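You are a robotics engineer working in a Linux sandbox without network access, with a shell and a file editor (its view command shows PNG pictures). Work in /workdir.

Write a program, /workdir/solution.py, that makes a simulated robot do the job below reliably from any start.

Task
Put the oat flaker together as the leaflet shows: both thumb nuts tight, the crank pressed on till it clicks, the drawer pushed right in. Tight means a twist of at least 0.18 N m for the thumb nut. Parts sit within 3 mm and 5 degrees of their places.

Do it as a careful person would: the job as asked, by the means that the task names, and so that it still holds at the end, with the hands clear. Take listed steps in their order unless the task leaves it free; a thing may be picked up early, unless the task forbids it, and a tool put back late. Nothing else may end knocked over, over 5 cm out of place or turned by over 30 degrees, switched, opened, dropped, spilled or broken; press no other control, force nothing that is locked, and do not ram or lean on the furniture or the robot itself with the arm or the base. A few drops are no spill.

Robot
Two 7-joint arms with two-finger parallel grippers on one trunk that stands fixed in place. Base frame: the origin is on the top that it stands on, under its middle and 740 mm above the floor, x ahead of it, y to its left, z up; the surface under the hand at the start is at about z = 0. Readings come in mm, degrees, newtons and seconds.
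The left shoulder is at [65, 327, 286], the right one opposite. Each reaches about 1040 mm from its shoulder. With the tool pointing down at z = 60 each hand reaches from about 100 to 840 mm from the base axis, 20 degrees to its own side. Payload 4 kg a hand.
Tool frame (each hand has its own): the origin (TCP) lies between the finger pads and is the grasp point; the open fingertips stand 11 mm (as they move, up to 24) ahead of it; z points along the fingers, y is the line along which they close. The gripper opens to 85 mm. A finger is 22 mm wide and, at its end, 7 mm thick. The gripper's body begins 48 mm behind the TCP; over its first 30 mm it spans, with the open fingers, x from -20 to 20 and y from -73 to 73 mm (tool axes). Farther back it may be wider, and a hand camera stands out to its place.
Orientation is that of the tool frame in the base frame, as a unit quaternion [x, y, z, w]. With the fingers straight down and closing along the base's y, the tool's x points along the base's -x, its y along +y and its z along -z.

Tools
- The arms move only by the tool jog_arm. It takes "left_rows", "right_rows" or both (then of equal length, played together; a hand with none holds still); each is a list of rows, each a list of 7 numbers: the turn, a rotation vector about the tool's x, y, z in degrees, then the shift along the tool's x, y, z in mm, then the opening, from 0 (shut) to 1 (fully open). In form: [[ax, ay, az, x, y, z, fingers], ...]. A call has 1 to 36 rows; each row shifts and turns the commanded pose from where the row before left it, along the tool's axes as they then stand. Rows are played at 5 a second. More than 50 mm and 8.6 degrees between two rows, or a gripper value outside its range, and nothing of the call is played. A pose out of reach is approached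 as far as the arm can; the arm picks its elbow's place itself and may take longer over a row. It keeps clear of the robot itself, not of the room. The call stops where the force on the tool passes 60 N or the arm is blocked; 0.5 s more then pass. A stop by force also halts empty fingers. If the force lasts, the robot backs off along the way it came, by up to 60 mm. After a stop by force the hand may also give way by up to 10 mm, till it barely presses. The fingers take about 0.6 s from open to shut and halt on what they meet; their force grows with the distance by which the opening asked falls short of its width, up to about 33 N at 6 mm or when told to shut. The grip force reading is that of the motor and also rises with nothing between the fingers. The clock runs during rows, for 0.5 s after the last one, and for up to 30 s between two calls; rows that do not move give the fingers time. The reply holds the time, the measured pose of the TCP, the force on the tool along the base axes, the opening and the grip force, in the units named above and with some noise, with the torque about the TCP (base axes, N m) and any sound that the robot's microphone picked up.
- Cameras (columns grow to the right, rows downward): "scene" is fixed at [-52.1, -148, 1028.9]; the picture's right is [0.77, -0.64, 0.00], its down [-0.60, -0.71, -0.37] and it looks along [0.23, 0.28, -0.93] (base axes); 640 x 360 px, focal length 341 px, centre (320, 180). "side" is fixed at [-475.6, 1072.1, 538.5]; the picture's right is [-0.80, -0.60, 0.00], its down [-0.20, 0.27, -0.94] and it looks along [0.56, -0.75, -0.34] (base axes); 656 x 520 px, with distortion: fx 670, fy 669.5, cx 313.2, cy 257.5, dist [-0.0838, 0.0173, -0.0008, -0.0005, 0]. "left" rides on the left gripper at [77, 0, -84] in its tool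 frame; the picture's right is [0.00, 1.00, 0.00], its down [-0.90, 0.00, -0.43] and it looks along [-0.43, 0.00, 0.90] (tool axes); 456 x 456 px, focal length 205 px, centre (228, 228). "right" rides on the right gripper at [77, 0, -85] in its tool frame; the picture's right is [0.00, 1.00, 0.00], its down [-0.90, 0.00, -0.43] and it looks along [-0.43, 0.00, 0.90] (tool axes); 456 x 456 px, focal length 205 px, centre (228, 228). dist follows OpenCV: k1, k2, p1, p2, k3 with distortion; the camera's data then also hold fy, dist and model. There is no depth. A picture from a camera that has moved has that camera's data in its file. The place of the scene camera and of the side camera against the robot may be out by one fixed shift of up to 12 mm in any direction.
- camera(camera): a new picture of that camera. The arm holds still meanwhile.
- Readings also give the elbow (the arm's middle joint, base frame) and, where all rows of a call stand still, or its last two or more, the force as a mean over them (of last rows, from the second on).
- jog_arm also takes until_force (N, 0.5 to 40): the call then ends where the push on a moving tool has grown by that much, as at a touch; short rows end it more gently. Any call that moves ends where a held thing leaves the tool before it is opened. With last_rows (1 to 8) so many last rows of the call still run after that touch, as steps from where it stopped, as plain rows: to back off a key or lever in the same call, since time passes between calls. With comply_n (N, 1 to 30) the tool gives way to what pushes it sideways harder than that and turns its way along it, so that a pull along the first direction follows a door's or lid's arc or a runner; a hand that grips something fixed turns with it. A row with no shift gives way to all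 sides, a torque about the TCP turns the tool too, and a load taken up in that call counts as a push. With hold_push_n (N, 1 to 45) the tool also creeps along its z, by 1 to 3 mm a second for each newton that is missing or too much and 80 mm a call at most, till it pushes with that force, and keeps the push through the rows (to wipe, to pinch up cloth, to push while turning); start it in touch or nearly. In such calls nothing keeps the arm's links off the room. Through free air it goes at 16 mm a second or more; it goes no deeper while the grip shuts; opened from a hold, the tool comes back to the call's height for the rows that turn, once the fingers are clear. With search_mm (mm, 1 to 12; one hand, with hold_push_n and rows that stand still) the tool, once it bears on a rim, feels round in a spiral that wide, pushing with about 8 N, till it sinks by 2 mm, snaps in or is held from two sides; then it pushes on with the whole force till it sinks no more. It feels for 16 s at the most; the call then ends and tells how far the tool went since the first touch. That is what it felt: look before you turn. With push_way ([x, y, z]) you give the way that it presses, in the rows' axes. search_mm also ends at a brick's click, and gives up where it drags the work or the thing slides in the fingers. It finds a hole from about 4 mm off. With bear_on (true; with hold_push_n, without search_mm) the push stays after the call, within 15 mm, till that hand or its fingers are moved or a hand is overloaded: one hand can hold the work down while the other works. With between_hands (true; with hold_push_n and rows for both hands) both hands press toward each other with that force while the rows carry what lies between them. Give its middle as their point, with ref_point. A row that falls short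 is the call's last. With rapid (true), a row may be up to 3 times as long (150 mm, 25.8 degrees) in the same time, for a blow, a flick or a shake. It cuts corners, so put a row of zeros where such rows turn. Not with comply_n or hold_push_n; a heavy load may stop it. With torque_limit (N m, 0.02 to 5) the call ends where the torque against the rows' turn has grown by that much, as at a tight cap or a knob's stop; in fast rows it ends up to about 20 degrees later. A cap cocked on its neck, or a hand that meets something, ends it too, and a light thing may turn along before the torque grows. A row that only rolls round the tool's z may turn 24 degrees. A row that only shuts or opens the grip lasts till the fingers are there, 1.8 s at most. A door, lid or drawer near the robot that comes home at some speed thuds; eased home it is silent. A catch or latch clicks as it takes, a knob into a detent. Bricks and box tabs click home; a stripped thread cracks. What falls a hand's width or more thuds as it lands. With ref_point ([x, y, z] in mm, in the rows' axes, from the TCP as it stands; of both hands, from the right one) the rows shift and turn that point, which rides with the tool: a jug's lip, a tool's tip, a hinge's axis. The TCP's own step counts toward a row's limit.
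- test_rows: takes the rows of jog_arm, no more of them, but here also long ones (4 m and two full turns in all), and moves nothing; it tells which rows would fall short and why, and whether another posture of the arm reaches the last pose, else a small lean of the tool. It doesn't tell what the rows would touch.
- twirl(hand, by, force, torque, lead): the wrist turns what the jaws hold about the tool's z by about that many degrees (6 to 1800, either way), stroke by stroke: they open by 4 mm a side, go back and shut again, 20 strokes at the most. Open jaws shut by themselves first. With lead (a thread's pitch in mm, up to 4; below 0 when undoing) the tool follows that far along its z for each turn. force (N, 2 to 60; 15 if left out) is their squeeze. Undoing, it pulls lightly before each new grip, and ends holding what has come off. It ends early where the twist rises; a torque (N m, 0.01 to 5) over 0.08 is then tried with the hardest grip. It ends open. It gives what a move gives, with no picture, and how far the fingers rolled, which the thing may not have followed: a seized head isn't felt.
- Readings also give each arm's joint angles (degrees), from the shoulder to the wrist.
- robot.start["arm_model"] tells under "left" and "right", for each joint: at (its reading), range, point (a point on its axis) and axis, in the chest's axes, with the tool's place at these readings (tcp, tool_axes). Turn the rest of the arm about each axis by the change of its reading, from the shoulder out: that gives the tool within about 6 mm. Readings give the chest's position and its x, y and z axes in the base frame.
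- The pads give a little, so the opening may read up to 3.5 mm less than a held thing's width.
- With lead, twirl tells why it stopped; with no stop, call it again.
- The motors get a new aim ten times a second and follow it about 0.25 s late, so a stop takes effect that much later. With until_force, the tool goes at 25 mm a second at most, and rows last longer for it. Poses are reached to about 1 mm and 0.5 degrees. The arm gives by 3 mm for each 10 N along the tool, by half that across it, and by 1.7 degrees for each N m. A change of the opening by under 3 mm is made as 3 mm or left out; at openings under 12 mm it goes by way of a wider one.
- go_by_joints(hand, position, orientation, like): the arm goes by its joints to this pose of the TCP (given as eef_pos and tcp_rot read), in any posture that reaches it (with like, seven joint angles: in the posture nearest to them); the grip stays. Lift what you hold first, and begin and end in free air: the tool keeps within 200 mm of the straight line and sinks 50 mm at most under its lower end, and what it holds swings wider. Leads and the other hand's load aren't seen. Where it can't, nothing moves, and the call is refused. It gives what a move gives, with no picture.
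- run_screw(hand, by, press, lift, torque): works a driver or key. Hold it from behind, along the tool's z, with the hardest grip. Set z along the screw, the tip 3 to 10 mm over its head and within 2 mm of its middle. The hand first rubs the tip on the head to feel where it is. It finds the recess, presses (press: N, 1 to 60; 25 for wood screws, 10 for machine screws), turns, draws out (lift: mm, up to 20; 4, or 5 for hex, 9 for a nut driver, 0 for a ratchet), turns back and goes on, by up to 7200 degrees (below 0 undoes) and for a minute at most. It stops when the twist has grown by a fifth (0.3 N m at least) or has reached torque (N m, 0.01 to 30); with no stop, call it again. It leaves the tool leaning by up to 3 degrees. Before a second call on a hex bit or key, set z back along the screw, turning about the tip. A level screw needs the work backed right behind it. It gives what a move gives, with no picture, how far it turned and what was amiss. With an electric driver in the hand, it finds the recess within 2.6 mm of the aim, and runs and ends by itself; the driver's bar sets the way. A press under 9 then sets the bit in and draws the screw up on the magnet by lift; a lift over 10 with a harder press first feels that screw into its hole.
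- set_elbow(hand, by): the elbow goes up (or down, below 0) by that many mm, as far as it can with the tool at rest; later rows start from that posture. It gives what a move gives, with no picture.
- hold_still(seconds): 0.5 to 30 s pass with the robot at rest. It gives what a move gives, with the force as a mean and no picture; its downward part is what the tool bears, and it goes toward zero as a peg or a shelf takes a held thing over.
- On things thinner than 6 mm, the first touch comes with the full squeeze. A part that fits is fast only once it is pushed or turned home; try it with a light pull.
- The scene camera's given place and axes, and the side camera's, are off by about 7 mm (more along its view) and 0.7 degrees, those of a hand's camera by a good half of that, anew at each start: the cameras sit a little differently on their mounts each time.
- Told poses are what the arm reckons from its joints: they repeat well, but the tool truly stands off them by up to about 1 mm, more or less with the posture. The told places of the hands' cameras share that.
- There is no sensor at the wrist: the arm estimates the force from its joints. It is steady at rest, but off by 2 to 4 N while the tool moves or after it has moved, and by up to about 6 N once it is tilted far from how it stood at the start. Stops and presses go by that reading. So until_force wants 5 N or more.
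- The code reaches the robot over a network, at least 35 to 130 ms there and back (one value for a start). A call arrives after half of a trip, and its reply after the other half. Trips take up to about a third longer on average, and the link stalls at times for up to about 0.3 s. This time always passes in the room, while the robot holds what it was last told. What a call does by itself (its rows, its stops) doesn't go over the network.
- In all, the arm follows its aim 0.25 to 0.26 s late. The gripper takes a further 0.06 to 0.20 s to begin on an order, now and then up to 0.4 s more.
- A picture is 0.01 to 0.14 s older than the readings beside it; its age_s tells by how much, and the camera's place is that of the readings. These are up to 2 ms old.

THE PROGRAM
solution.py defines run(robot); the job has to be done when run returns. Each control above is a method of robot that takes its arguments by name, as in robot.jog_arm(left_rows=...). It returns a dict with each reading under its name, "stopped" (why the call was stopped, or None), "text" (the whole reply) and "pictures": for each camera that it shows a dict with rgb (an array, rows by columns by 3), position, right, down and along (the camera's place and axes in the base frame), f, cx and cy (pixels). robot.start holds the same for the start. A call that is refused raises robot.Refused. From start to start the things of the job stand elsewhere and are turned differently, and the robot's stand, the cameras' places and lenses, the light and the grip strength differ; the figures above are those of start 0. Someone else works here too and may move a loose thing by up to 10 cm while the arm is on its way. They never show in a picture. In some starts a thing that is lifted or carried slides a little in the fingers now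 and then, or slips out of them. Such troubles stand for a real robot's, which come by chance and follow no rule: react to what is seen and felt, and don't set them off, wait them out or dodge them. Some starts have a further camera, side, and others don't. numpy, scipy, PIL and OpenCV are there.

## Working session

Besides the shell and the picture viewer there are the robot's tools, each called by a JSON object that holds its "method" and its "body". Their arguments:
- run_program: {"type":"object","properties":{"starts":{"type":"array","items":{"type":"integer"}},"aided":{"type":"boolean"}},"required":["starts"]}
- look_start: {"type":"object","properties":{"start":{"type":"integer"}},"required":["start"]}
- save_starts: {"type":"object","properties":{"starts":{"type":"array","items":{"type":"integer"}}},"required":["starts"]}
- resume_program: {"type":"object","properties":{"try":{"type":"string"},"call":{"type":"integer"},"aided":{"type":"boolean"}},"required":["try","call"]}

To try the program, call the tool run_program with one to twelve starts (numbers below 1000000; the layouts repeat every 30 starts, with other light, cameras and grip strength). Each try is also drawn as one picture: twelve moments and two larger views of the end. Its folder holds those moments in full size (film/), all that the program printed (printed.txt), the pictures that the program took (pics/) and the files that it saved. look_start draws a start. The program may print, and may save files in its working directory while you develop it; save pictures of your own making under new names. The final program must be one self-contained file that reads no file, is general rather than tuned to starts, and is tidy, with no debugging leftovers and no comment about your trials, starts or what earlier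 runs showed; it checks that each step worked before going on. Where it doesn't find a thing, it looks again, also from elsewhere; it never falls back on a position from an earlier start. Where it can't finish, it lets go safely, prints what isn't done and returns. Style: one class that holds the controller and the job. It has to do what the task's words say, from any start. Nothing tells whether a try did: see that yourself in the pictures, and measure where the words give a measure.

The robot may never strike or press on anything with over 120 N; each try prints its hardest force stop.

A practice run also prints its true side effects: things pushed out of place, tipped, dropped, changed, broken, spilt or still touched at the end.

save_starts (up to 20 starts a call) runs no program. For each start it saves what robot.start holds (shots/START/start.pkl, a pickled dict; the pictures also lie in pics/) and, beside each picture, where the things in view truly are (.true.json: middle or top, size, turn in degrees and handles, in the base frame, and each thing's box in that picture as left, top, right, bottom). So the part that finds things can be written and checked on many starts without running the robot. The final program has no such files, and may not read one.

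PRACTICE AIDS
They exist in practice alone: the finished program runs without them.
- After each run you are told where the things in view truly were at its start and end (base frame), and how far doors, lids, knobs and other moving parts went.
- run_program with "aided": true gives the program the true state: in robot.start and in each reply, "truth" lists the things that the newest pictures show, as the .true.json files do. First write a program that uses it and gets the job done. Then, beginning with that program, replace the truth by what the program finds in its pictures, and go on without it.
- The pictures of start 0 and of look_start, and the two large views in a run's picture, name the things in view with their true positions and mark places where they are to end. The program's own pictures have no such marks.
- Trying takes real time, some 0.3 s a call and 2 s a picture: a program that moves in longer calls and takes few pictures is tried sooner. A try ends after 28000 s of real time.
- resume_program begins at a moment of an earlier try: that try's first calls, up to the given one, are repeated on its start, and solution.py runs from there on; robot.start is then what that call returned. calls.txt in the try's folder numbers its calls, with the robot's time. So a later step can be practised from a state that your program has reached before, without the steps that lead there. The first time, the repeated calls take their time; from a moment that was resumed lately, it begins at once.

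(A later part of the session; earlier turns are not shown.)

```bash
cd /workdir && cat runs/024_start8/log.txt | cut -c1-170
```

```text
left camera [-2.24  3.12  0.14 -0.19 -0.03 -0.12] frame [345.37  70.26  -1.18] 0.76 6
right camera [ 0.53  0.49 -1.55  0.02 -0.2   0.3 ] frame [344.84  70.81  -0.72] 0.77 6
  stock one board 0.75 [v32] err [ -0.8   0.6 -11.7] tilt 0.1/0
  stock other board 0.75 [v32] err [ -0.2   0.1 -18.7] tilt 0.2/0
  stock drawer 0.78 [v32] err [-0.3  0.5 -1. ] tilt 0.2/0
  stock hopper 0.7 [v32] err [-0.8  1.1 -0.1] tilt 0.1/0
  stock cover 0.82 [v32] err [-0.2  0.5 -1. ] tilt 0.2/0
  stock long roller 0.68 [v32] err [ 0.1 -0.6 -1. ] tilt 89.5/90
  stock short roller 0.72 [v32] err [ 0.6  0.7 -1.5] tilt 90.0/90
  stock crank 0.69 [v32] err [-0.4  0.5 -0.8] tilt 90.6/90
  stock left block 0.85 [v32] err [ 0.1  0.1 -1.3] tilt 0.0/0
  stock right block 0.73 [v32] err [ 0.  -0.1 -0.3] tilt 0.5/0
  stock left nut 0.84 [v32] err [-0.7  0.8 -1. ] tilt 0.2/0
  stock right nut 0.81 [v32] err [-0.5  0.4 -0.8] tilt 0.2/0
== plan short roller [('left', 0.4, 0), None] 222.7
  lying short roller [-0.07 -0.43 -0.22  0.9  -0.02 -0.16] 0.76 of 0.72 [v34] err [ 0.6  0.3 -1.8] tilt 89.1/90
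picked short roller left lean 0 width 35.6 [  4.3  30.4  17.1 132.8 -24.1  19.2 124.9]
  held [-0.75 -0.03  0.93 -0.   -0.82 -0.69] 0.67 148 [v35] err [-0.1  0.1 -2.4] tilt 89.4/89
  frame [ 0.96 -0.48 -0.42 -0.08 -0.07  0.01] 0.79 464
  held [-0.13 -0.02  0.73  0.01 -0.22  0.18] 0.62 150 [v36] err [ 0.9  0.6 -2.7] tilt 89.8/88
  frame [ 0.27 -0.06  0.03  0.04 -0.02 -0.03] 0.76 468
  insert left -0.7 off [-0.25  0.21 -0.72] [ 0.9  0.  -4.5] True
  frame [-0.73  0.15 -0.14 -0.02  0.18  0.02] 0.77 761
  seat short roller [-1.34  0.11  0.19] 0.72 124 [v37] err [ 0.  -0.  -1.5] tilt 89.6/90
== plan long roller [('left', 1.1, 0), None] 287.8
  lying long roller [-0.98  0.2  -0.73  0.01  0.   -0.22] 0.68 of 0.68 [v39] err [ 0.1 -0.4 -1.8] tilt 89.5/90
picked long roller left lean 0 width 35.6 [ 10.5  32.9  26.7 131.8 -21.5  31.8 124.9]
  held [-0.24 -0.04 -0.18 -0.    0.04 -0.08] 0.66 197 [v40] err [ 0.3 -0.4 -1.5] tilt 89.9/90
  frame [ 0.36 -0.42  0.48 -0.08 -0.05  0.11] 0.79 335
  held [ 0.41  0.35 -0.14  0.    0.3  -0.05] 0.66 187 [v41] err [ 0.  -0.8 -1. ] tilt 89.6/90
  frame [ 0.03  0.1  -0.46  0.01 -0.04 -0.02] 0.78 339
  insert left 15.9 off [-0.29  0.32 15.93] [ 0.3 -0.5 -3.4] False
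  frame [-0.14  0.03  0.3   0.02  0.04 -0.1 ] 0.74 607
  seat long roller [ 0.13 -0.4   0.46] 0.69 183 [v42] err [ 1.2 -0.6 -1.4] tilt 90.3/90
== plan left block [('left', 1.3, -20), None] 316.2
  lying left block [-1.15  0.23 -0.24 -0.05 -0.12  0.03] 0.93 of 0.85 [v44] err [-0.   0.3 -1.6] tilt 0.1/0
picked left block left lean -20 width 17.9 [ 39.5  35.5  35.8 132.2 -31.6  43.6  23.8]
  held [ 0.05  0.03  0.22  0.02  0.28 -0.04] 0.7 94 [v45] err [ 0.3  0.  -1. ] tilt 0.3/0
  frame [ 0.    0.77 -0.3   0.17 -0.14  0.02] 0.78 577
  held [-1.5   0.21  2.2   0.04 -1.41  0.3 ] 0.8 92 [v46] err [-2.8 -0.4 -2.7] tilt 1.0/0
  frame [-0.33 -0.09 -0.1   0.05 -0.01  0.  ] 0.78 548
  held [ 0.47 -0.05 -0.7  -0.21  0.33 -0.03] 0.74 92 [v47] err [-2.5 -0.7 -2.3] tilt 0.4/1
  frame [-0.05  0.21  0.13 -0.04  0.08  0.02] 0.77 547
  insert left 14.6 off [-1.03 -0.22 14.59] [-0.9 -1.5 -3.1] True
  search: None [-2.03  0.18 -1.11 -0.42 -0.01 -0.06] [ 8.1 -3.5  3.8]
  frame [ 0.47 -0.05  0.06 -0.02 -0.06 -0.08] 0.77 552
  seat left block [0.52 0.36 0.05] 0.85 136 [v48] err [-0.1 -0.2 -1.2] tilt 0.7/0
== plan right block [('right', 0.2, 0), None] 364.9
  lying right block [-0.06  0.01 -0.99  0.05 -0.26  0.2 ] 0.88 of 0.73 [v50] err [-0.  -0.1 -1.3] tilt 0.6/0
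picked right block right lean 0 width 17.9 [ 43.3  33.4 -20.2 127.6  30.3  23.7 -74.7]
  held [-0.04  0.35  0.14  0.06 -0.54  0.03] 0.81 86 [v51] err [-0.8 -0.4 -1.5] tilt 0.5/1
  frame [-1.13 -0.17  0.48  0.02  0.22  0.05] 0.73 399
  held [ 0.22 -0.22  0.24 -0.16  0.14  0.02] 0.85 83 [v52] err [-0.  -0.6 -1. ] tilt 0.4/1
  frame [ 0.41  0.02 -0.24 -0.03 -0.06 -0.05] 0.76 383
  insert left 0.3 off [0.47 0.67 0.31] [-0.1  1.3  2.7] True
  frame [-0.3   0.25  0.31  0.03 -0.01 -0.01] 0.74 389
  seat right block [ 0.66 -0.44  0.39] 0.86 128 [v53] err [-0.4  0.1 -1. ] tilt 0.3/0
== plan cover [('right', 4.2, 10), None] 409.4
  lying cover [-1.59  0.31  1.05  0.03 -0.03  0.07] 0.92 of 0.82 [v55] err [-0.8  0.8  0. ] tilt 0.3/0
picked cover right lean 10 width 52.0 [ 62.   70.3 -39.6  47.   39.6  62.4  -3.1]
  held [-0.45 -0.16  0.29 -0.01  0.34  0.51] 0.75 198 [v56] err [-0.6  0.2 -0.4] tilt 0.5/0
  frame [-0.11 -0.15  0.12 -0.16  0.06  0.24] 0.83 156
  held [ 0.11  0.28  1.42  0.15 -1.44 -0.29] 0.73 199 [v57] err [-0.7  0.7 -1.3] tilt 1.5/1
  frame [-0.27  0.25 -0.12  0.18  0.12 -0.34] 0.84 173
  held [-0.28 -0.21 -0.19 -0.08  0.01 -0.04] 0.78 201 [v58] err [-0.2  0.1 -1.8] tilt 0.1/1
  frame [-0.06  0.15 -0.09 -0.01  0.08 -0.04] 0.84 125
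  insert left -0.6 off [ 0.39  0.03 -0.64] [0.1 0.3 4.6] False
  frame [ 0.13 -0.42 -0.14 -0.08 -0.06  0.26] 0.78 309
  seat cover [ 0.03 -0.51  0.67] 0.8 226 [v59] err [-0.3  0.  -1.5] tilt 0.7/0
== plan left nut [('left', 1.9, 0), None] 440.9
  lying left nut [ 0.29 -0.98 -0.21  0.07 -0.16  5.97] 0.77 of 0.84 [v61] err [-0.4 -0.2 -1.3] tilt 0.2/0
picked left nut left lean 0 width 27.6 [68.7 51.   0.  79.7  0.1 49.4 24.9]
  held [-0.7   0.31  0.57  0.04  1.29 -0.  ] 0.84 91 [v62] err [ 0.2 -0.1 -1.2] tilt 1.1/0
  frame [ 0.62 -0.32 -0.4  -0.   -0.07 -0.11] 0.71 294
  held [-0.49 -0.21  0.46 -0.16 -0.12  0.01] 0.82 90 [v63] err [-0.1  0.2 -1.3] tilt 0.6/1
  frame [ 0.23  0.03 -0.13  0.03 -0.03  0.1 ] 0.76 259
  insert left 14.3 off [ 0.33  0.05 14.25] [-1.7 -0.8 -1.8] True
  search: None [0.33 0.25 6.05 0.14 0.4  0.93] [-2.1  8.1  7. ]
  frame [-0.05 -0.1   0.28 -0.05 -0.01 -0.05] 0.73 273
  seat left nut [ 0.62  0.09 -6.51] 0.71 144 [v64] err [ 0.2  0.7 -1.8] tilt 0.4/0
  frame [ 0.58 -0.11 -0.35  0.02 -0.29 -0.01] 0.77 335
  seat left nut [-0.56 -1.06 -9.23] 0.74 143 [v65] err [ 1.4 -0.6  0.5] tilt 0.7/0
  frame [ 0.08  0.12  0.06  0.01  0.01 -0.03] 0.79 1311
  seat left nut [ 0.13 -0.17 -7.83] 0.73 576 [v69] err [ 0.5  0.  -0.8] tilt 0.8/0
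  twirl None 720.0 [ -6.9  30.4 -63.8 113.3  33.3  57.4  91.9]
  twirl None 1440.0 [ -7.2  30.9 -63.8 112.9  32.8  57.6  92.6]
  twirl None 2160.0 [ -7.2  31.1 -64.  113.9  34.1  56.5  91.7]
  twirl the twist at the wrist rose to the torque asked for 2162.0 [ -8.8  32.9 -67.  113.7  36.   57.9 100.7]
  twirl the twist at the wrist rose to the torque asked for 2163.0 [ -9.   33.4 -67.7 113.8  36.7  58.2 103.1]
  frame [-0.42 -0.13  0.05 -0.06  0.17 -0.01] 0.81 246
  seat left nut [ 0.06  0.2  -0.65] 0.77 143 [v70] err [0.2 0.1 0. ] tilt 0.9/0
== plan right nut [('right', 0.6, 0), None] 736.0
  lying right nut [ 0.64  0.11  0.54 -0.23  0.25 -0.03] 0.71 of 0.81 [v72] err [ 0.2  0.5 -0.2] tilt 0.3/0
picked right nut right lean 0 width 28.1 [ 12.   31.5 -17.  134.4  30.   17.9 -40.6]
  held [-0.61 -0.04  1.26  0.1   2.08 -0.  ] 0.79 91 [v73] err [-0.6 -0.1 -1.2] tilt 2.0/0
  frame [-0.38  0.45  0.3   0.03 -0.15  0.01] 0.84 321
  held [ 0.01 -0.28  0.   -0.1  -0.18  0.  ] 0.79 91 [v74] err [-1.3 -0.2 -0.6] tilt 0.3/2
  frame [-0.08  0.    0.13 -0.01  0.01 -0.02] 0.84 303
  insert left 7.2 off [-0.09 -0.11  7.18] [-0.7  0.9  3.3] True
  frame [-0.1   0.03 -0.19 -0.03 -0.01  0.06] 0.78 305
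  seat right nut [-0.48 -0.07 -6.91] 0.75 144 [v75] err [-0.7 -0.  -1.4] tilt 0.5/0
  frame [ 0.35 -0.04  0.02  0.01 -0.11 -0.04] 0.87 228
  seat right nut [-0.27 -0.42 -7.54] 0.74 143 [v76] err [-0.3  0.2 -0.8] tilt 0.3/0
  twirl None 720.0 [  77.7   32.3   41.    96.   -23.5   60.4 -149.5]
  twirl None 1440.0 [  76.9   32.6   40.7   96.1  -24.4   60.6 -148.9]
  twirl None 2160.0 [  77.7   33.1   41.4   96.   -24.2   60.6 -149.4]
  twirl the twist at the wrist rose to the torque asked for 2177.0 [ 50.8  28.6  -0.2  95.7   0.2  55.6 -17.3]
  twirl the twist at the wrist rose to the torque asked for 2238.0 [ 61.8  29.2  16.5  95.6  -9.5  56.7 -77.6]
  twirl the twist at the wrist rose to the torque asked for 2239.0 [ 62.2  29.1  16.7  95.8  -9.5  56.6 -79.3]
  frame [-0.08 -0.03  0.21 -0.04  0.1   0.11] 0.79 421
  seat right nut [-1.3  -0.87 -2.35] 0.75 144 [v77] err [ 0.7 -0.7  2.3] tilt 0.8/0
== plan hopper [('right', 0.5, 0), None] 1010.4
  lying hopper [ 0.03 -0.34  0.57  0.28  0.25 -0.03] 0.68 of 0.7 [v79] err [-0.6  0.5  0.4] tilt 0.5/0
picked hopper right lean 0 width 55.9 [  0.3  34.4  26.6 113.8 -24.7  37.6 -17.8]
  held [ 0.59  0.22  0.56  0.15  0.45 -0.  ] 0.72 224 [v80] err [-0.2  0.5  0.3] tilt 0.3/0
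  frame [-0.07 -0.01 -0.08 -0.02  0.09 -0.01] 0.79 323
  held [ 0.13 -0.15 -0.46  0.05 -0.11 -0.  ] 0.74 221 [v81] err [-0.3  0.1  0.7] tilt 0.1/0
  frame [-0.65 -0.42 -0.23 -0.07  0.07  0.03] 0.76 336
  insert left 1.2 off [ 0.27 -0.07  1.24] [0.3 0.2 2.2] True
  frame [-0.7  -0.6  -0.14 -0.14 -0.09 -0.15] 0.7 321
  seat hopper [ 0.9   0.26 -1.58] 0.54 275 [v82] err [-1.4 -0.4 -0.4] tilt 0.9/0
== plan crank [('right', 3.1, 0), None] 1043.4
  lying crank [ 0.39 -0.08 -0.48  0.06 -0.17 -0.56] 0.69 of 0.69 [v84] err [-0.3  0.2 -1.2] tilt 90.6/90
picked crank right lean 0 width 21.6 [  0.9  31.5   5.4 131.4 -10.5  17.1  92.7]
  held [-0.28  0.54 -0.9   0.84 -0.25  0.04] 0.67 254 [v85] err [ 0.1 -0.7 -0.9] tilt 89.4/89
  frame [-2.73 -0.62 -0.09 -0.05  0.02  0.06] 0.66 115
  held [ 0.55 -0.12 -0.07  0.7  -0.26  0.26] 0.67 236 [v86] err [ 0.4 -0.1 -0.7] tilt 89.3/89
  frame [ 4.51  2.7   0.08  0.01  0.06 -0.23] 0.37 151
  frame [-5.29 -3.88 -0.12 -0.06  0.02  1.11] 0.2 1662
  frame [ 5.63 -4.65 -1.06  0.13 -0.19 -4.38] 0.12 1196
  frame [-4.5 -4.5  0.   0.   0.  -4.5] 0.0 0
```

View /workdir/runs/024_start3/film.png

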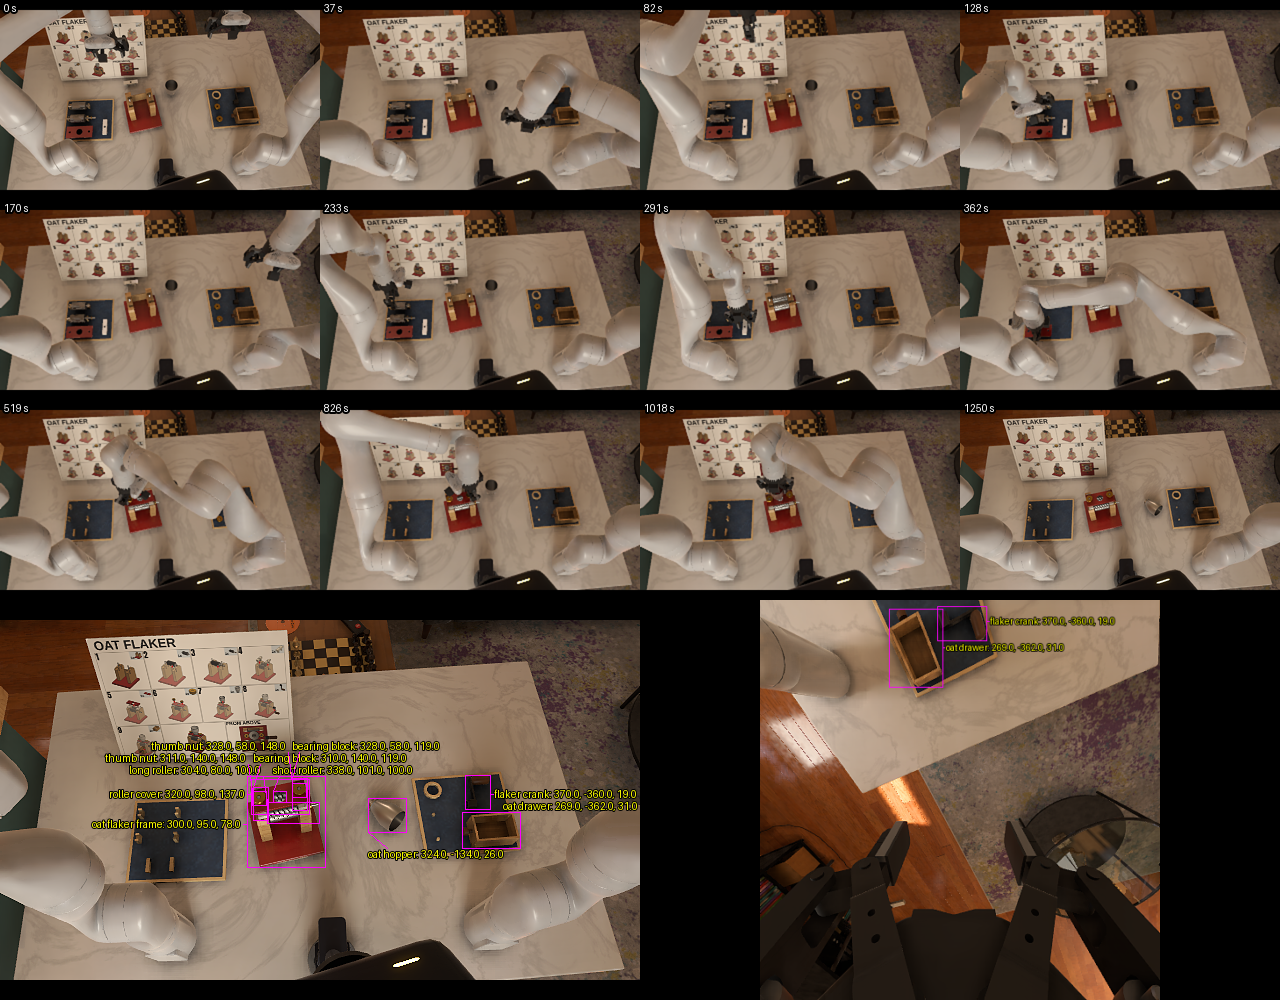

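```bash
cd /workdir && grep -n "plan hopper" runs/024_start3/log.txt | head -1; awk '/plan left nut/{f=1} f' runs/024_start3/log.txt | cut -c1-150 | head -90; ls runs/024_start3 runs/024_start3/pics | head -30; ls runs/024_start3/pics | wc -l; head -c 1500 runs/024_start3/calls.txt
```

```text
105:== plan hopper [('right', 0.2, 0), None] 864.2
== plan left nut [('right', 1.3, 0), None] 378.6
  lying left nut [-0.74 -0.78  0.7  -4.26  3.51  0.14] 0.69 of 0.73 [v60] err [0.5 0.6 0.2] tilt 5.3/0
picked left nut right lean 0 width 27.1 [ 11.3  31.5 -11.6 133.4  22.6  22.4   5.8]
  held [ 1.01  0.3   0.92 -0.02  7.72  0.  ] 0.8 85 [v61] err [-0.5  0.3 -0.7] tilt 7.6/5
  frame [ 1.35 -0.16 -0.42  0.03 -0.69  0.  ] 0.71 391
  held [-0.03 -0.41  0.61 -0.27 -0.02  0.03] 0.79 86 [v62] err [-0.2 -0.2 -0.4] tilt 0.5/2
  frame [-0.17 -0.16 -0.49  0.07 -0.04  0.02] 0.73 407
  insert left 7.3 off [-0.27  0.32  7.27] [-1.7 -0.5  2.2] True
  frame [ 0.22 -0.09 -0.18 -0.04 -0.06 -0.07] 0.72 430
  seat left nut [ 0.17 -0.51 -7.78] 0.68 145 [v63] err [ 0.2 -0.  -0.5] tilt 0.6/0
  frame [ 0.57  0.43  0.51  0.04 -0.12  0.02] 0.71 426
  seat left nut [  1.19  -1.03 -10.13] 0.72 144 [v64] err [0.7 1.4 2.4] tilt 0.6/0
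  twirl None 720.0 [  77.6   37.9   28.    80.7  -18.9   65.7 -167.3]
  twirl None 1440.0 [  77.9   38.    28.4   81.1  -19.3   65.4 -167.6]
  twirl None 2160.0 [  77.4   38.3   28.4   81.   -20.    65.4 -166.9]
  twirl the twist at the wrist rose to the torque asked for 2171.0 [ 54.6  37.8 -12.7  79.5   8.9  63.5 -24.8]
  twirl the twist at the wrist rose to the torque asked for 2172.0 [ 54.8  37.8 -12.1  79.2   8.2  63.9 -26.7]
  frame [-0.47  0.17 -0.13  0.05  0.13  0.  ] 0.81 385
  seat left nut [ 0.53 -0.16 -0.6 ] 0.75 144 [v65] err [-0.1  0.6  0.8] tilt 1.0/0
== plan right nut [('left', 2.4, 0), None] 615.9
  lying right nut [ 0.34 -0.57  0.48 -0.09  0.09  6.04] 0.76 of 0.71 [v67] err [1.2 0.  0. ] tilt 0.4/0
picked right nut left lean 0 width 28.1 [ 56.6  61.  -32.6  65.7  32.3  61.4 -30.4]
  held [-0.15  0.18  1.53  0.15  2.39 -0.  ] 0.76 93 [v68] err [-0.1  0.5 -0.6] tilt 2.9/1
  frame [-0.35 -0.92 -0.21 -0.34  0.2   0.11] 0.81 396
  held [-0.44 -0.26  0.35  0.   -0.2  -0.  ] 0.78 94 [v69] err [-0.   0.6 -1.2] tilt 0.2/2
  frame [ 0.    0.2   0.11 -0.04  0.02 -0.01] 0.8 379
  insert left 6.7 off [-0.42 -0.16  6.67] [ 0.8 -0.9  1.4] True
  frame [-0.07 -0.11  0.04  0.04 -0.01  0.02] 0.79 411
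  seat right nut [-0.34  0.23 -7.05] 0.76 143 [v70] err [-0.2 -0.4 -0.8] tilt 0.7/0
  frame [-0.03  0.19  0.09  0.04  0.08 -0.05] 0.82 396
  seat right nut [-0.31 -0.08 -7.77] 0.76 143 [v71] err [ 0.4 -0.2 -0.1] tilt 0.5/0
  twirl None 720.0 [ -2.4  41.6 -75.6 109.1  44.6  65.7 149.8]
  twirl None 1440.0 [ -1.   39.  -72.  109.5  42.5  63.1 152.1]
  twirl None 2160.0 [  0.5  39.5 -70.9 108.8  42.6  64.2 152.5]
  twirl the twist at the wrist rose to the torque asked for 2162.0 [ 25.3  22.1 -26.3 110.1  12.5  50.3  14. ]
  twirl the twist at the wrist rose to the torque asked for 2164.0 [ 25.1  22.3 -26.7 109.9  12.6  50.5  15.5]
  frame [-0.41 -0.05  0.03  0.02  0.16  0.04] 0.79 394
  seat right nut [-0.13  0.02  0.04] 0.8 144 [v72] err [ 0.2 -0.1  0.1] tilt 0.5/0
== plan hopper [('right', 0.2, 0), None] 864.2
  lying hopper [-0.79  0.16 -0.07  0.08  0.15 -6.02] 0.42 of 0.56 [v74] err [-0.3 -0.1 -0. ] tilt 0.1/0
picked hopper right lean 0 width 55.9 [ 42.2  36.8   4.2 103.6  -4.3  40.  -50.7]
  held [ 1.13 -0.09 -0.43  0.18 -0.02 -0.  ] 0.71 203 [v75] err [ 0.4 -0.1  0.2] tilt 0.3/0
  frame [ 0.51  0.07 -0.34  0.05 -0.3  -0.1 ] 0.71 283
  held [ 0.49 -0.05 -0.36  0.17  0.2   0.  ] 0.7 203 [v76] err [0.7 0.4 0.9] tilt 0.6/0
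  frame [ 0.54 -0.14  0.25 -0.04 -0.12  0.03] 0.73 285
  insert left 1.8 off [ 0.15 -0.42  1.82] [-0.5 -0.6  1.5] True
  frame [-0.3   0.17  0.51  0.01 -0.07  0.1 ] 0.74 263
  seat hopper [-0.91 -1.23 -4.29] 0.67 266 [v77] err [1.6 0.8 2.4] tilt 0.6/0
  frame [ 0.13  0.89  1.4   0.23  0.07 -0.02] 0.65 897
  seat hopper [ 0.26 -0.63 -6.2 ] 0.54 1048 [v81] err [1.2 2.  1.2] tilt 0.6/0
Setback with the hopper: the hopper is not fully home
  frame [ 0.6   2.31  1.02  0.38 -0.25 -0.32] 0.49 1023
  seat hopper [-1.7   0.28 -5.19] 0.26 1202 [v85] err [  2.3   2.9 -11.8] tilt 1.9/0
  stock hopper 0.79 [v85] err [ 1.   0.5 -0.2] tilt 0.1/0
== plan hopper [('left', 0.0, 0), None] 932.1
  lying hopper [ 0.09  0.17  0.8  -0.05  0.02 -3.01] 0.72 of 0.79 [v87] err [1.1 0.7 0.6] tilt 0.1/0
picked hopper left lean 0 width 57.6 [  34.6   13.2   -8.3  112.7    2.4   54.4 -123. ]
Setback with the hopper: stopped in row 5 (left hand): the force on the tool passed its limit at 73 N (the readings are from after the stop); the comm
  held [-2.    0.25 -1.69  0.02  0.4  -0.  ] 0.69 226 [v88] err [ 0.3 -0.1 -0.3] tilt 0.6/0
  stock hopper 0.48 [v92] err [ 0.3  0.7 -0.3] tilt 0.2/0
== plan hopper [('right', 0.3, 0), None] 996.2
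  lying hopper [-0.07 -0.53  0.16  0.06  0.04  6.01] 0.44 of 0.48 [v94] err [ 0.3  0.1 -0.1] tilt 0.2/0
picked hopper right lean 0 width 55.9 [ 60.1  25.2  15.  131.7 -15.2  24.8 -13.8]
Setback with the hopper: stopped in row 18 (right hand): the force on the tool passed its limit at 84 N (the readings are from after the stop); the co
  held [-1.24  0.63 -2.11 -0.67 -1.16  0.  ] 0.68 172 [v95] err [0.5 0.5 0.3] tilt 1.4/2
  stock hopper 0.48 [v99] err [-0.3 -0.4 -0.4] tilt 0.2/0
== plan hopper [('right', 0.2, 0), None] 1048.5
  lying hopper [ 0.5   0.84 -0.79  0.35  0.22  5.98] 0.45 of 0.48 [v101] err [ 0.4  0.2 -1.2] tilt 0.2/0
picked hopper right lean 0 width 56.9 [ 29.8  31.2 -10.  117.7   9.2  31.7 118.6]
Setback with the hopper: stopped in row 17 (right hand): the force on the tool passed its limit at 80 N (the readings are from after the stop); the co
  held [ 1.9  -0.14 -2.24 -0.06  1.5   0.  ] 0.55 214 [v102] err [ 0.3 -0.6 -0.4] tilt 1.6/1
  stock hopper 0.49 [v106] err [ 0.3  0.6 -0.1] tilt 0.2/0
== plan hopper [('right', 0.2, 0), None] 1095.3
  lying hopper [ 0.65  0.14  0.56  0.2  -0.29 -3.05] 0.45 of 0.49 [v108] err [0.8 0.6 0.5] tilt 0.5/0
picked hopper right lean 0 width 55.9 [32.7 38.6  1.6 99.7 -1.9 41.6 74.5]
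Setback with the hopper: stopped in row 18 (right hand): the force on the tool passed its limit at 81 N (the readings are from after the stop); the co
  held [ 0.66 -0.05 -1.75  0.12  0.41  0.  ] 0.6 201 [v109] err [-0.3 -0.1 -0.2] tilt 0.8/1
  stock hopper 0.48 [v113] err [-0.1 -0.  -0.1] tilt 0.1/0
== plan hopper [('right', 0.2, 0), None] 1146.8
  lying hopper [-0.11 -0.43  0.09 -0.03 -0.01 -6.  ] 0.38 of 0.48 [v115] err [-0.3 -0.5 -0. ] tilt 0.1/0
picked hopper right lean 0 width 56.9 [ 49.6  40.8  27.8 100.1 -25.6  45.6 -28.7]
Setback with the hopper: stopped in row 18 (right hand): the force on the tool passed its limit at 73 N (the readings are from after the stop); the co
  held [-1.81  0.05 -1.65  0.09 -2.25  0.  ] 0.63 177 [v116] err [ 0.6  0.2 -0.1] tilt 2.4/3
  stock hopper 0.48 [v120] err [-0.2  0.2 -0.1] tilt 0.1/0
== plan hopper [('right', 0.2, 0), None] 1198.5
  lying hopper [ 0.05  0.05  0.3   0.11 -0.   -6.  ] 0.43 of 0.48 [v122] err [-0.1  0.2  0.2] tilt 0.2/0
picked hopper right lean 0 width 58.1 [ 54.2  31.6  23.4 118.5 -22.3  34.2 -23. ]
Setback with the hopper: the right hand fell short of a pose
Setback with the hopper: the right hand fell short of a pose
Stopped because the hopper could not be fitted. Not done: hopper, crank, drawer.
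runs/024_start3:
calls.txt
film
film.png
log.txt
pics
printed.txt
solution.py
v001.pkl
v002.pkl
v003.pkl
v004.pkl
v005.pkl
v006.pkl
v007.pkl
v008.pkl
v009.pkl
v010.pkl
v011.pkl
v012.pkl
v013.pkl
v014.pkl
v015.pkl
v016.pkl
v017.pkl
v018.pkl
v019.pkl
v020.pkl
v021.pkl
v022.pkl
254
1 0.1 s test_rows
2 4.2 s jog_arm
3 4.3 s test_rows
4 7.1 s jog_arm
5 7.1 s camera
6 7.3 s test_rows
7 15.0 s jog_arm
8 18.8 s jog_arm
9 18.8 s camera
10 19.6 s jog_arm
11 29.5 s go_by_joints
12 29.5 s test_rows
13 30.7 s jog_arm
14 30.8 s camera
15 30.8 s test_rows
16 33.4 s jog_arm
17 33.4 s camera
18 33.5 s test_rows
19 36.9 s jog_arm
20 36.9 s camera
21 37.0 s test_rows
22 40.5 s jog_arm
23 40.6 s camera
24 40.7 s test_rows
25 45.4 s jog_arm
26 52.0 s go_by_joints
27 52.1 s test_rows
28 52.9 s jog_arm
29 52.9 s camera
30 68.0 s go_by_joints
31 68.1 s test_rows
32 69.2 s jog_arm
33 69.3 s camera
34 70.1 s jog_arm
35 82.0 s go_by_joints
36 82.1 s test_rows
37 83.2 s jog_arm
38 83.3 s camera
39 83.4 s test_rows
40 85.9 s jog_arm
41 86.0 s camera
42 86.1 s test_rows
43 89.2 s jog_arm
44 89.3 s camera
45 89.4 s test_rows
46 92.9 s jog_arm
47 92.9 s camera
48 99.9 s test_rows
49 103.0 s jog_arm
50 103.1 s camera
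51 103.2 s test_rows
52 106.1 s jog_arm
53 106.2 s camera
54 106.2 s test_rows
55 109.0 s jog_arm
56 109.1 s camera
57 109.2 s test_rows
58 110.9 s jog_arm
59 111.0 s camera
60 111.0 s test_rows
61 112.8 s jog_arm
62 114.4 s jog_arm
63 119.5 s go_by_joints
64 119.5 s test_rows
65 121.8 s jog_arm
66 121.9 s camera
67 122.0 s test_rows
68 124.5 s jog_arm
69 124.6 s camera
70 125.4 s test_rows
71 128.2 s jog_arm
72 128.3 s camera
73 128.3 s test_rows
74 131.1 s jog_arm
75 131.2 s camera
76 131.2 s test_rows
77 134.0 s jog_arm
78 134.1 s camera
79 134.1 s test_rows
80 137.1
```

```bash
cd /workdir && cat ov.py crop.py; ls -la --time-style=full-iso runs/024_start8/*.pkl | awk '{print $7,$9}' | sed 's/\.[0-9]* runs.024_start8./ /' | tr '\n' ' '
```

```text
# overlay of models on dumped views: ov.py out cols scale [c=x0,y0,x1,y1] files
import sys,pickle
from dev import *
from PIL import Image
out,cols,sc=sys.argv[1],int(sys.argv[2]),float(sys.argv[3]);fs=sys.argv[4:];crop=None;raw=False
while fs[0].startswith('c=') or fs[0]=='raw':
    if fs[0]=='raw': raw=True
    else: crop=[int(x) for x in fs[0][2:].split(',')]
    fs=fs[1:]
ims=[]
for f in fs:
    d=pickle.load(open(f,'rb'));v=Rec(**d['view']);im=v.image.copy();v.image=v.image.astype(np.float32)
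    c=crop or [0,0,im.shape[1],im.shape[0]]
    im=cv2.resize(im[c[1]:c[3],c[0]:c[2]],None,fx=sc,fy=sc,interpolation=cv2.INTER_CUBIC)
    th={n:Rec(**t) for n,t in d['things'].items() if t['kind'] in SHAPES}
    if d.get('held'): th[d['held']['name']].pose=v.tool@d['held']['grip']
    if not raw:
      for n,t in th.items():
        oth=[(SHAPES[o.kind],o.pose,0.3) for m,o in th.items() if m!=n]
        p,uv,nr=edges_in_view(SHAPES[t.kind],t.pose,v,oth)
        col=(255,0,255) if d.get('held') and d['held']['name']==n else (0,255,0)
        for u in uv: cv2.circle(im,(int((u[0]+.5-c[0])*sc),int((u[1]+.5-c[1])*sc)),1,col,-1)
    cv2.putText(im,f.split('/')[-1],(4,14),0,0.5,(255,255,0),1)
    ims.append(im)
h,w=max(i.shape[0] for i in ims),max(i.shape[1] for i in ims)
M=np.zeros((h*((len(ims)+cols-1)//cols),w*cols,3),np.uint8)
for i,im in enumerate(ims): M[i//cols*h:i//cols*h+im.shape[0],i%cols*w:i%cols*w+im.shape[1]]=im
Image.fromarray(M).save(out)
# crop.py name size out files... : crops round a thing, upright, raw on top and overlay below
from bundle import *
def crops(name,files,size=230,form=None,T=None,pad=1.15):
    top,bot=[],[]
    for f in files:
        v,th,d=lv(f);t=th[name];P=t.pose if T is None else T
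        uv=project(v,corners(t.kind,P))[0];c=(uv.max(0)+uv.min(0))/2;r=np.ptp(uv,axis=0).max()/2*pad+4;k=size/2/r
        M=np.array([[-k,0,size/2+k*c[0]],[0,-k,size/2+k*c[1]]])
        im=cv2.warpAffine(v.image,M,(size,size),flags=cv2.INTER_CUBIC);im=np.clip(im*190/np.percentile(im,97),0,255).astype(np.uint8)[:,:,::-1].copy()
        top.append(im.copy())
        for u in edges_in_view(form or SHAPES[t.kind],P,v)[1]: cv2.circle(im,tuple(int(round(x*8)) for x in M@np.r_[u,1]),7,(0,255,0),-1,cv2.LINE_AA,3)
        bot.append(im)
    return np.vstack([np.hstack(top),np.hstack(bot)])
21:59:45 v001.pkl 22:00:10 v002.pkl 22:00:33 v003.pkl 22:00:39 v004.pkl 22:00:44 v005.pkl 22:00:52 v006.pkl 22:01:06 v007.pkl 22:01:34 v008.pkl 22:01:56 v009.pkl 22:02:01 v010.pkl 22:02:06 v011.pkl 22:02:13 v012.pkl 22:02:33 v013.pkl 22:02:39 v014.pkl 22:02:44 v015.pkl 22:02:47 v016.pkl 22:03:04 v017.pkl 22:03:09 v018.pkl 22:03:16 v019.pkl 22:03:21 v020.pkl 22:03:26 v021.pkl 22:03:31 v022.pkl 22:03:50 v023.pkl 22:03:55 v024.pkl 22:04:00 v025.pkl 22:04:05 v026.pkl 22:04:08 v027.pkl 22:04:13 v028.pkl 22:04:42 v029.pkl 22:04:49 v030.pkl 22:04:54 v031.pkl 22:05:11 v032.pkl 22:06:56 v033.pkl 22:07:00 v034.pkl 22:07:29 v035.pkl 22:07:33 v036.pkl 22:07:55 v037.pkl 22:08:04 v038.pkl 22:08:08 v039.pkl 22:08:34 v040.pkl 22:08:38 v041.pkl 22:08:56 v042.pkl 22:09:03 v043.pkl 22:09:07 v044.pkl 22:09:28 v045.pkl 22:09:32 v046.pkl 22:09:35 v047.pkl 22:10:34 v048.pkl 22:11:00 v049.pkl 22:11:05 v050.pkl 22:11:24 v051.pkl 22:11:28 v052.pkl 22:11:52 v053.pkl 22:11:58 v054.pkl 22:12:02 v055.pkl 22:12:26 v056.pkl 22:12:31 v057.pkl 22:12:34 v058.pkl 22:12:56 v059.pkl 22:13:28 v060.pkl 22:13:31 v061.pkl 22:13:51 v062.pkl 22:13:55 v063.pkl 22:15:24 v064.pkl 22:15:28 v065.pkl 22:15:35 v066.pkl 22:15:40 v067.pkl 22:15:44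 v068.pkl 22:15:50 v069.pkl 22:24:33 v070.pkl 22:24:56 v071.pkl 22:24:59 v072.pkl 22:25:20 v073.pkl 22:25:24 v074.pkl 22:25:43 v075.pkl 22:25:46 v076.pkl 22:34:16 v077.pkl 22:34:26 v078.pkl 22:34:30 v079.pkl 22:35:01 v080.pkl 22:35:04 v081.pkl 22:35:25 v082.pkl 22:35:34 v083.pkl 22:35:38 v084.pkl 22:35:58 v085.pkl 22:36:02 v086.pkl 22:36:08 v087.pkl 22:36:12 v088.pkl 22:36:17 v089.pkl 22:36:22 v090.pkl 
```

```bash
cd /workdir && for d in runs/014_*; do echo $d $(ls -la --time-style=full-iso $d/v0*.pkl | awk '{print $7}' | cut -c1-8 | sed -n '1p;$p' | tr '\n' ' '); done; ls runs/024_start3/pics | head -40 | tr '\n' ' '; python ov.py tmp/a.png 4 0.9 runs/024_start3/v07[6-9].pkl runs/024_start3/v08[0-3].pkl
```

```text
runs/014_start0 15:32:13 15:34:58
runs/014_start1 15:31:51 15:34:47
runs/014_start10 15:32:09 15:34:55
runs/014_start11 15:32:13 15:34:59
runs/014_start13 15:31:42 15:34:35
runs/014_start2 15:32:35 15:35:18
runs/014_start20 15:32:12 15:34:55
runs/014_start27 15:31:46 15:34:38
runs/014_start5 15:31:43 15:34:36
runs/014_start9 15:32:32 15:35:16
000_left.json 000_left.png 000_right.json 000_right.png 000_scene.json 000_scene.png 000_side.json 000_side.png 006_right.json 006_right.png 011_right.json 011_right.png 017_right.json 017_right.png 020_right.json 020_right.png 024_right.json 024_right.png 027_right.json 027_right.png 035_left.json 035_left.png 040_left.json 040_left.png 046_left.json 046_left.png 049_left.json 049_left.png 053_left.json 053_left.png 056_left.json 056_left.png 060_left.json 060_left.png 064_left.json 064_left.png 067_left.json 067_left.png 070_left.json 070_left.png 
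```

View /workdir/tmp/a.png

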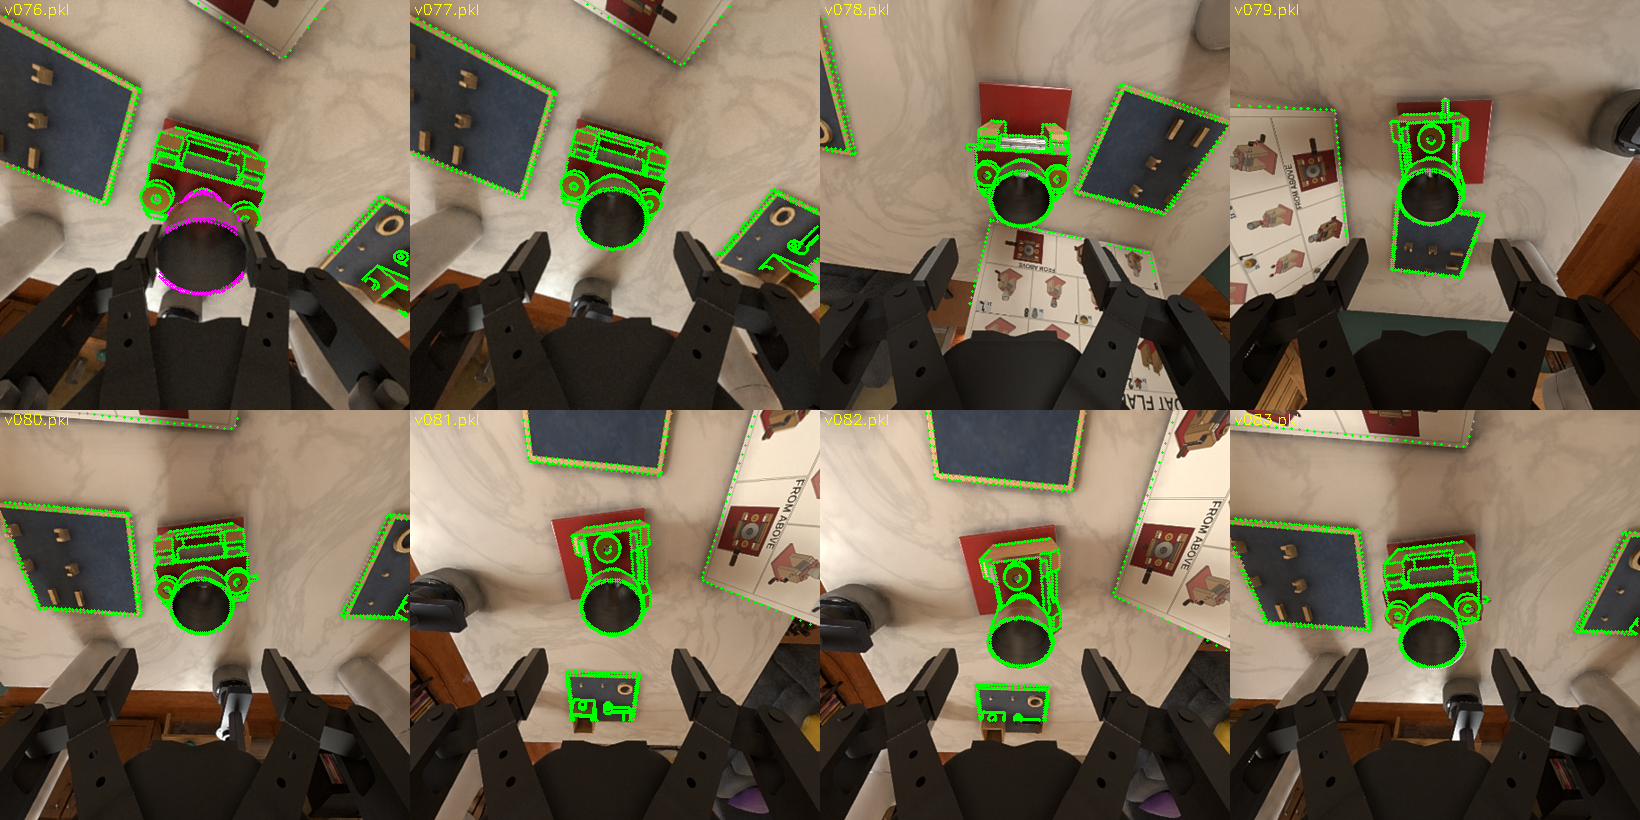

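```bash
cd /workdir && head -16 runs/024_start3/log.txt | cut -c1-150; grep -E "insert|search" runs/024_start3/log.txt | cut -c1-150; python ov.py tmp/a.png 4 0.9 runs/024_start3/v029.pkl runs/024_start3/v03[0-3].pkl runs/024_start3/v059.pkl runs/024_start3/v06[06].pkl
```

```text
left camera [ 3.89 -0.78 -6.97  0.06 -0.08 -0.19] frame [319.96  99.12  -0.62] 0.74 6
right camera [ 2.37  3.68 -6.64  0.24 -0.03  0.12] frame [319.74  99.07  -0.58] 0.67 6
  stock one board 0.71 [v32] err [  0.1   0.5 -18.1] tilt 0.3/0
  stock other board 0.64 [v32] err [  0.7   0.5 -11.8] tilt 0.4/0
  stock drawer 0.69 [v32] err [ 0.6 -0.3 -0.7] tilt 0.1/0
  stock hopper 0.56 [v32] err [ 0.4 -0.2  0.1] tilt 0.2/0
  stock cover 0.73 [v32] err [ 0.1  0.4 -0.8] tilt 0.4/0
  stock long roller 0.67 [v32] err [ 0.5  0.4 -0.3] tilt 89.3/90
  stock short roller 0.72 [v32] err [ 0.6  0.6 -0.7] tilt 90.3/90
  stock crank 0.59 [v32] err [ 1.  -0.1 -0.3] tilt 90.2/90
  stock left block 0.83 [v32] err [ 0.9  0.5 -0.8] tilt 0.2/0
  stock right block 0.76 [v32] err [ 0.8  0.2 -0.2] tilt 0.5/0
  stock left nut 0.73 [v32] err [ 0.7  0.7 -0.5] tilt 0.3/0
  stock right nut 0.71 [v32] err [ 0.9  0.6 -0.4] tilt 0.3/0
== plan short roller [('left', 0.7, 0), None] 191.0
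  lying short roller [-0.39 -0.56 -0.17  0.98  0.01  0.12] 0.74 of 0.72 [v34] err [ 0.2  0.  -0.8] tilt 89.3/90
  insert left -0.9 off [-0.2  -0.64 -0.87] [-1.5  0.1  2.2] False
  insert left 15.9 off [ 0.11  0.36 15.95] [-0.8  0.1 -1.7] False
  insert left 0.5 off [-0.57  0.74  0.52] [-0.2  0.3  2.1] True
  insert left -0.6 off [ 0.36 -0.11 -0.59] [ 0.4 -0.3  1.4] True
  insert left -1.6 off [ 0.16  0.06 -1.61] [-3.2 -1.2  2.3] False
  insert left 7.3 off [-0.27  0.32  7.27] [-1.7 -0.5  2.2] True
  insert left 6.7 off [-0.42 -0.16  6.67] [ 0.8 -0.9  1.4] True
  insert left 1.8 off [ 0.15 -0.42  1.82] [-0.5 -0.6  1.5] True
```

View /workdir/tmp/a.png

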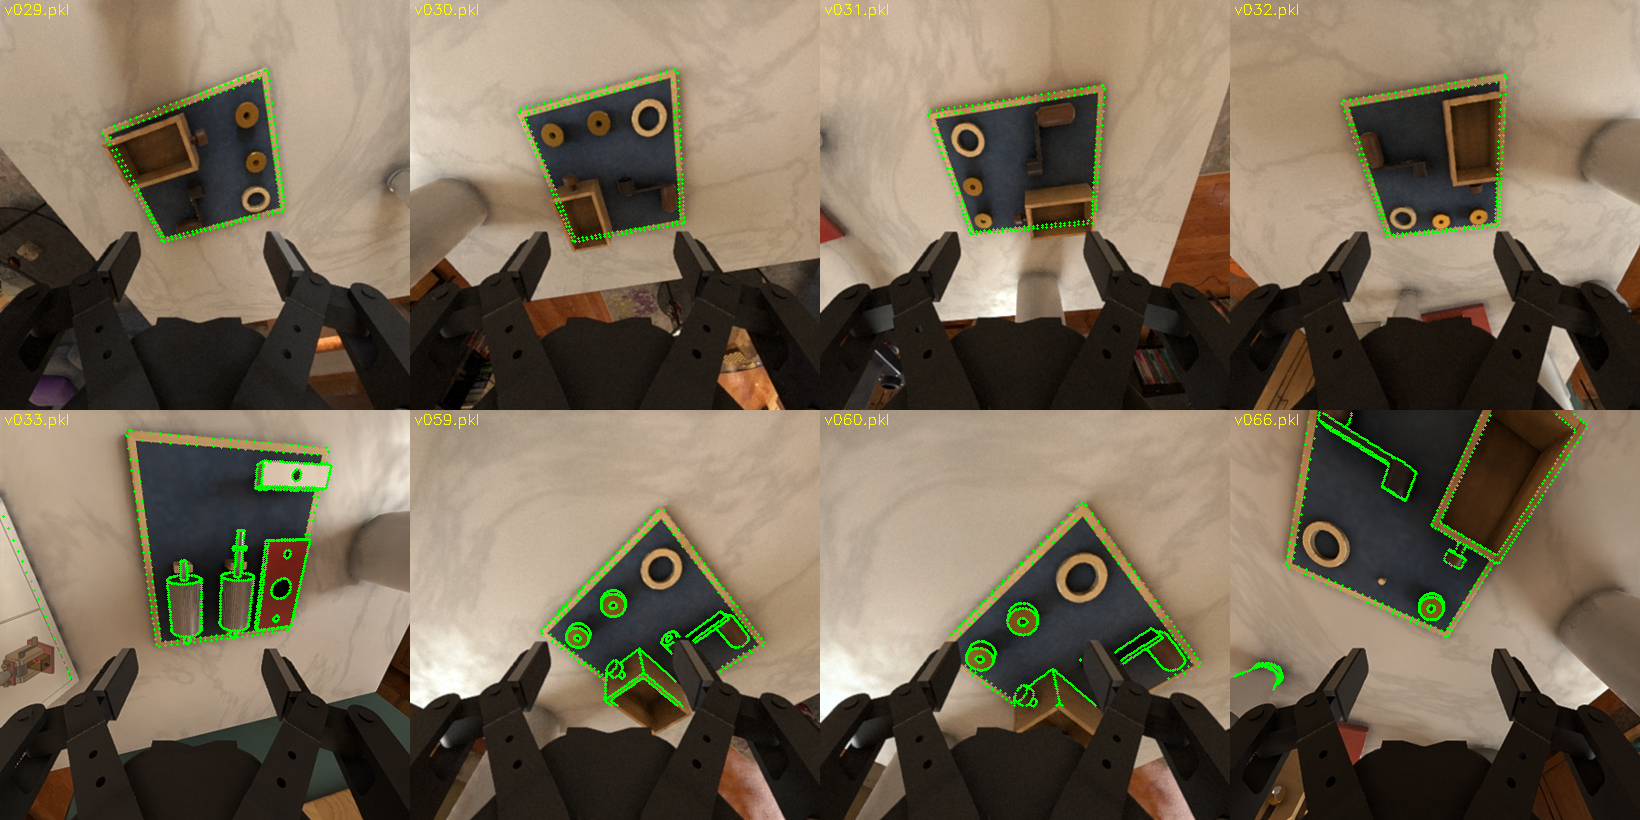

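```bash
cd /workdir && python ov.py tmp/a.png 3 1.2 raw runs/024_start8/v08[4-6].pkl
```

```text
(no output)
```

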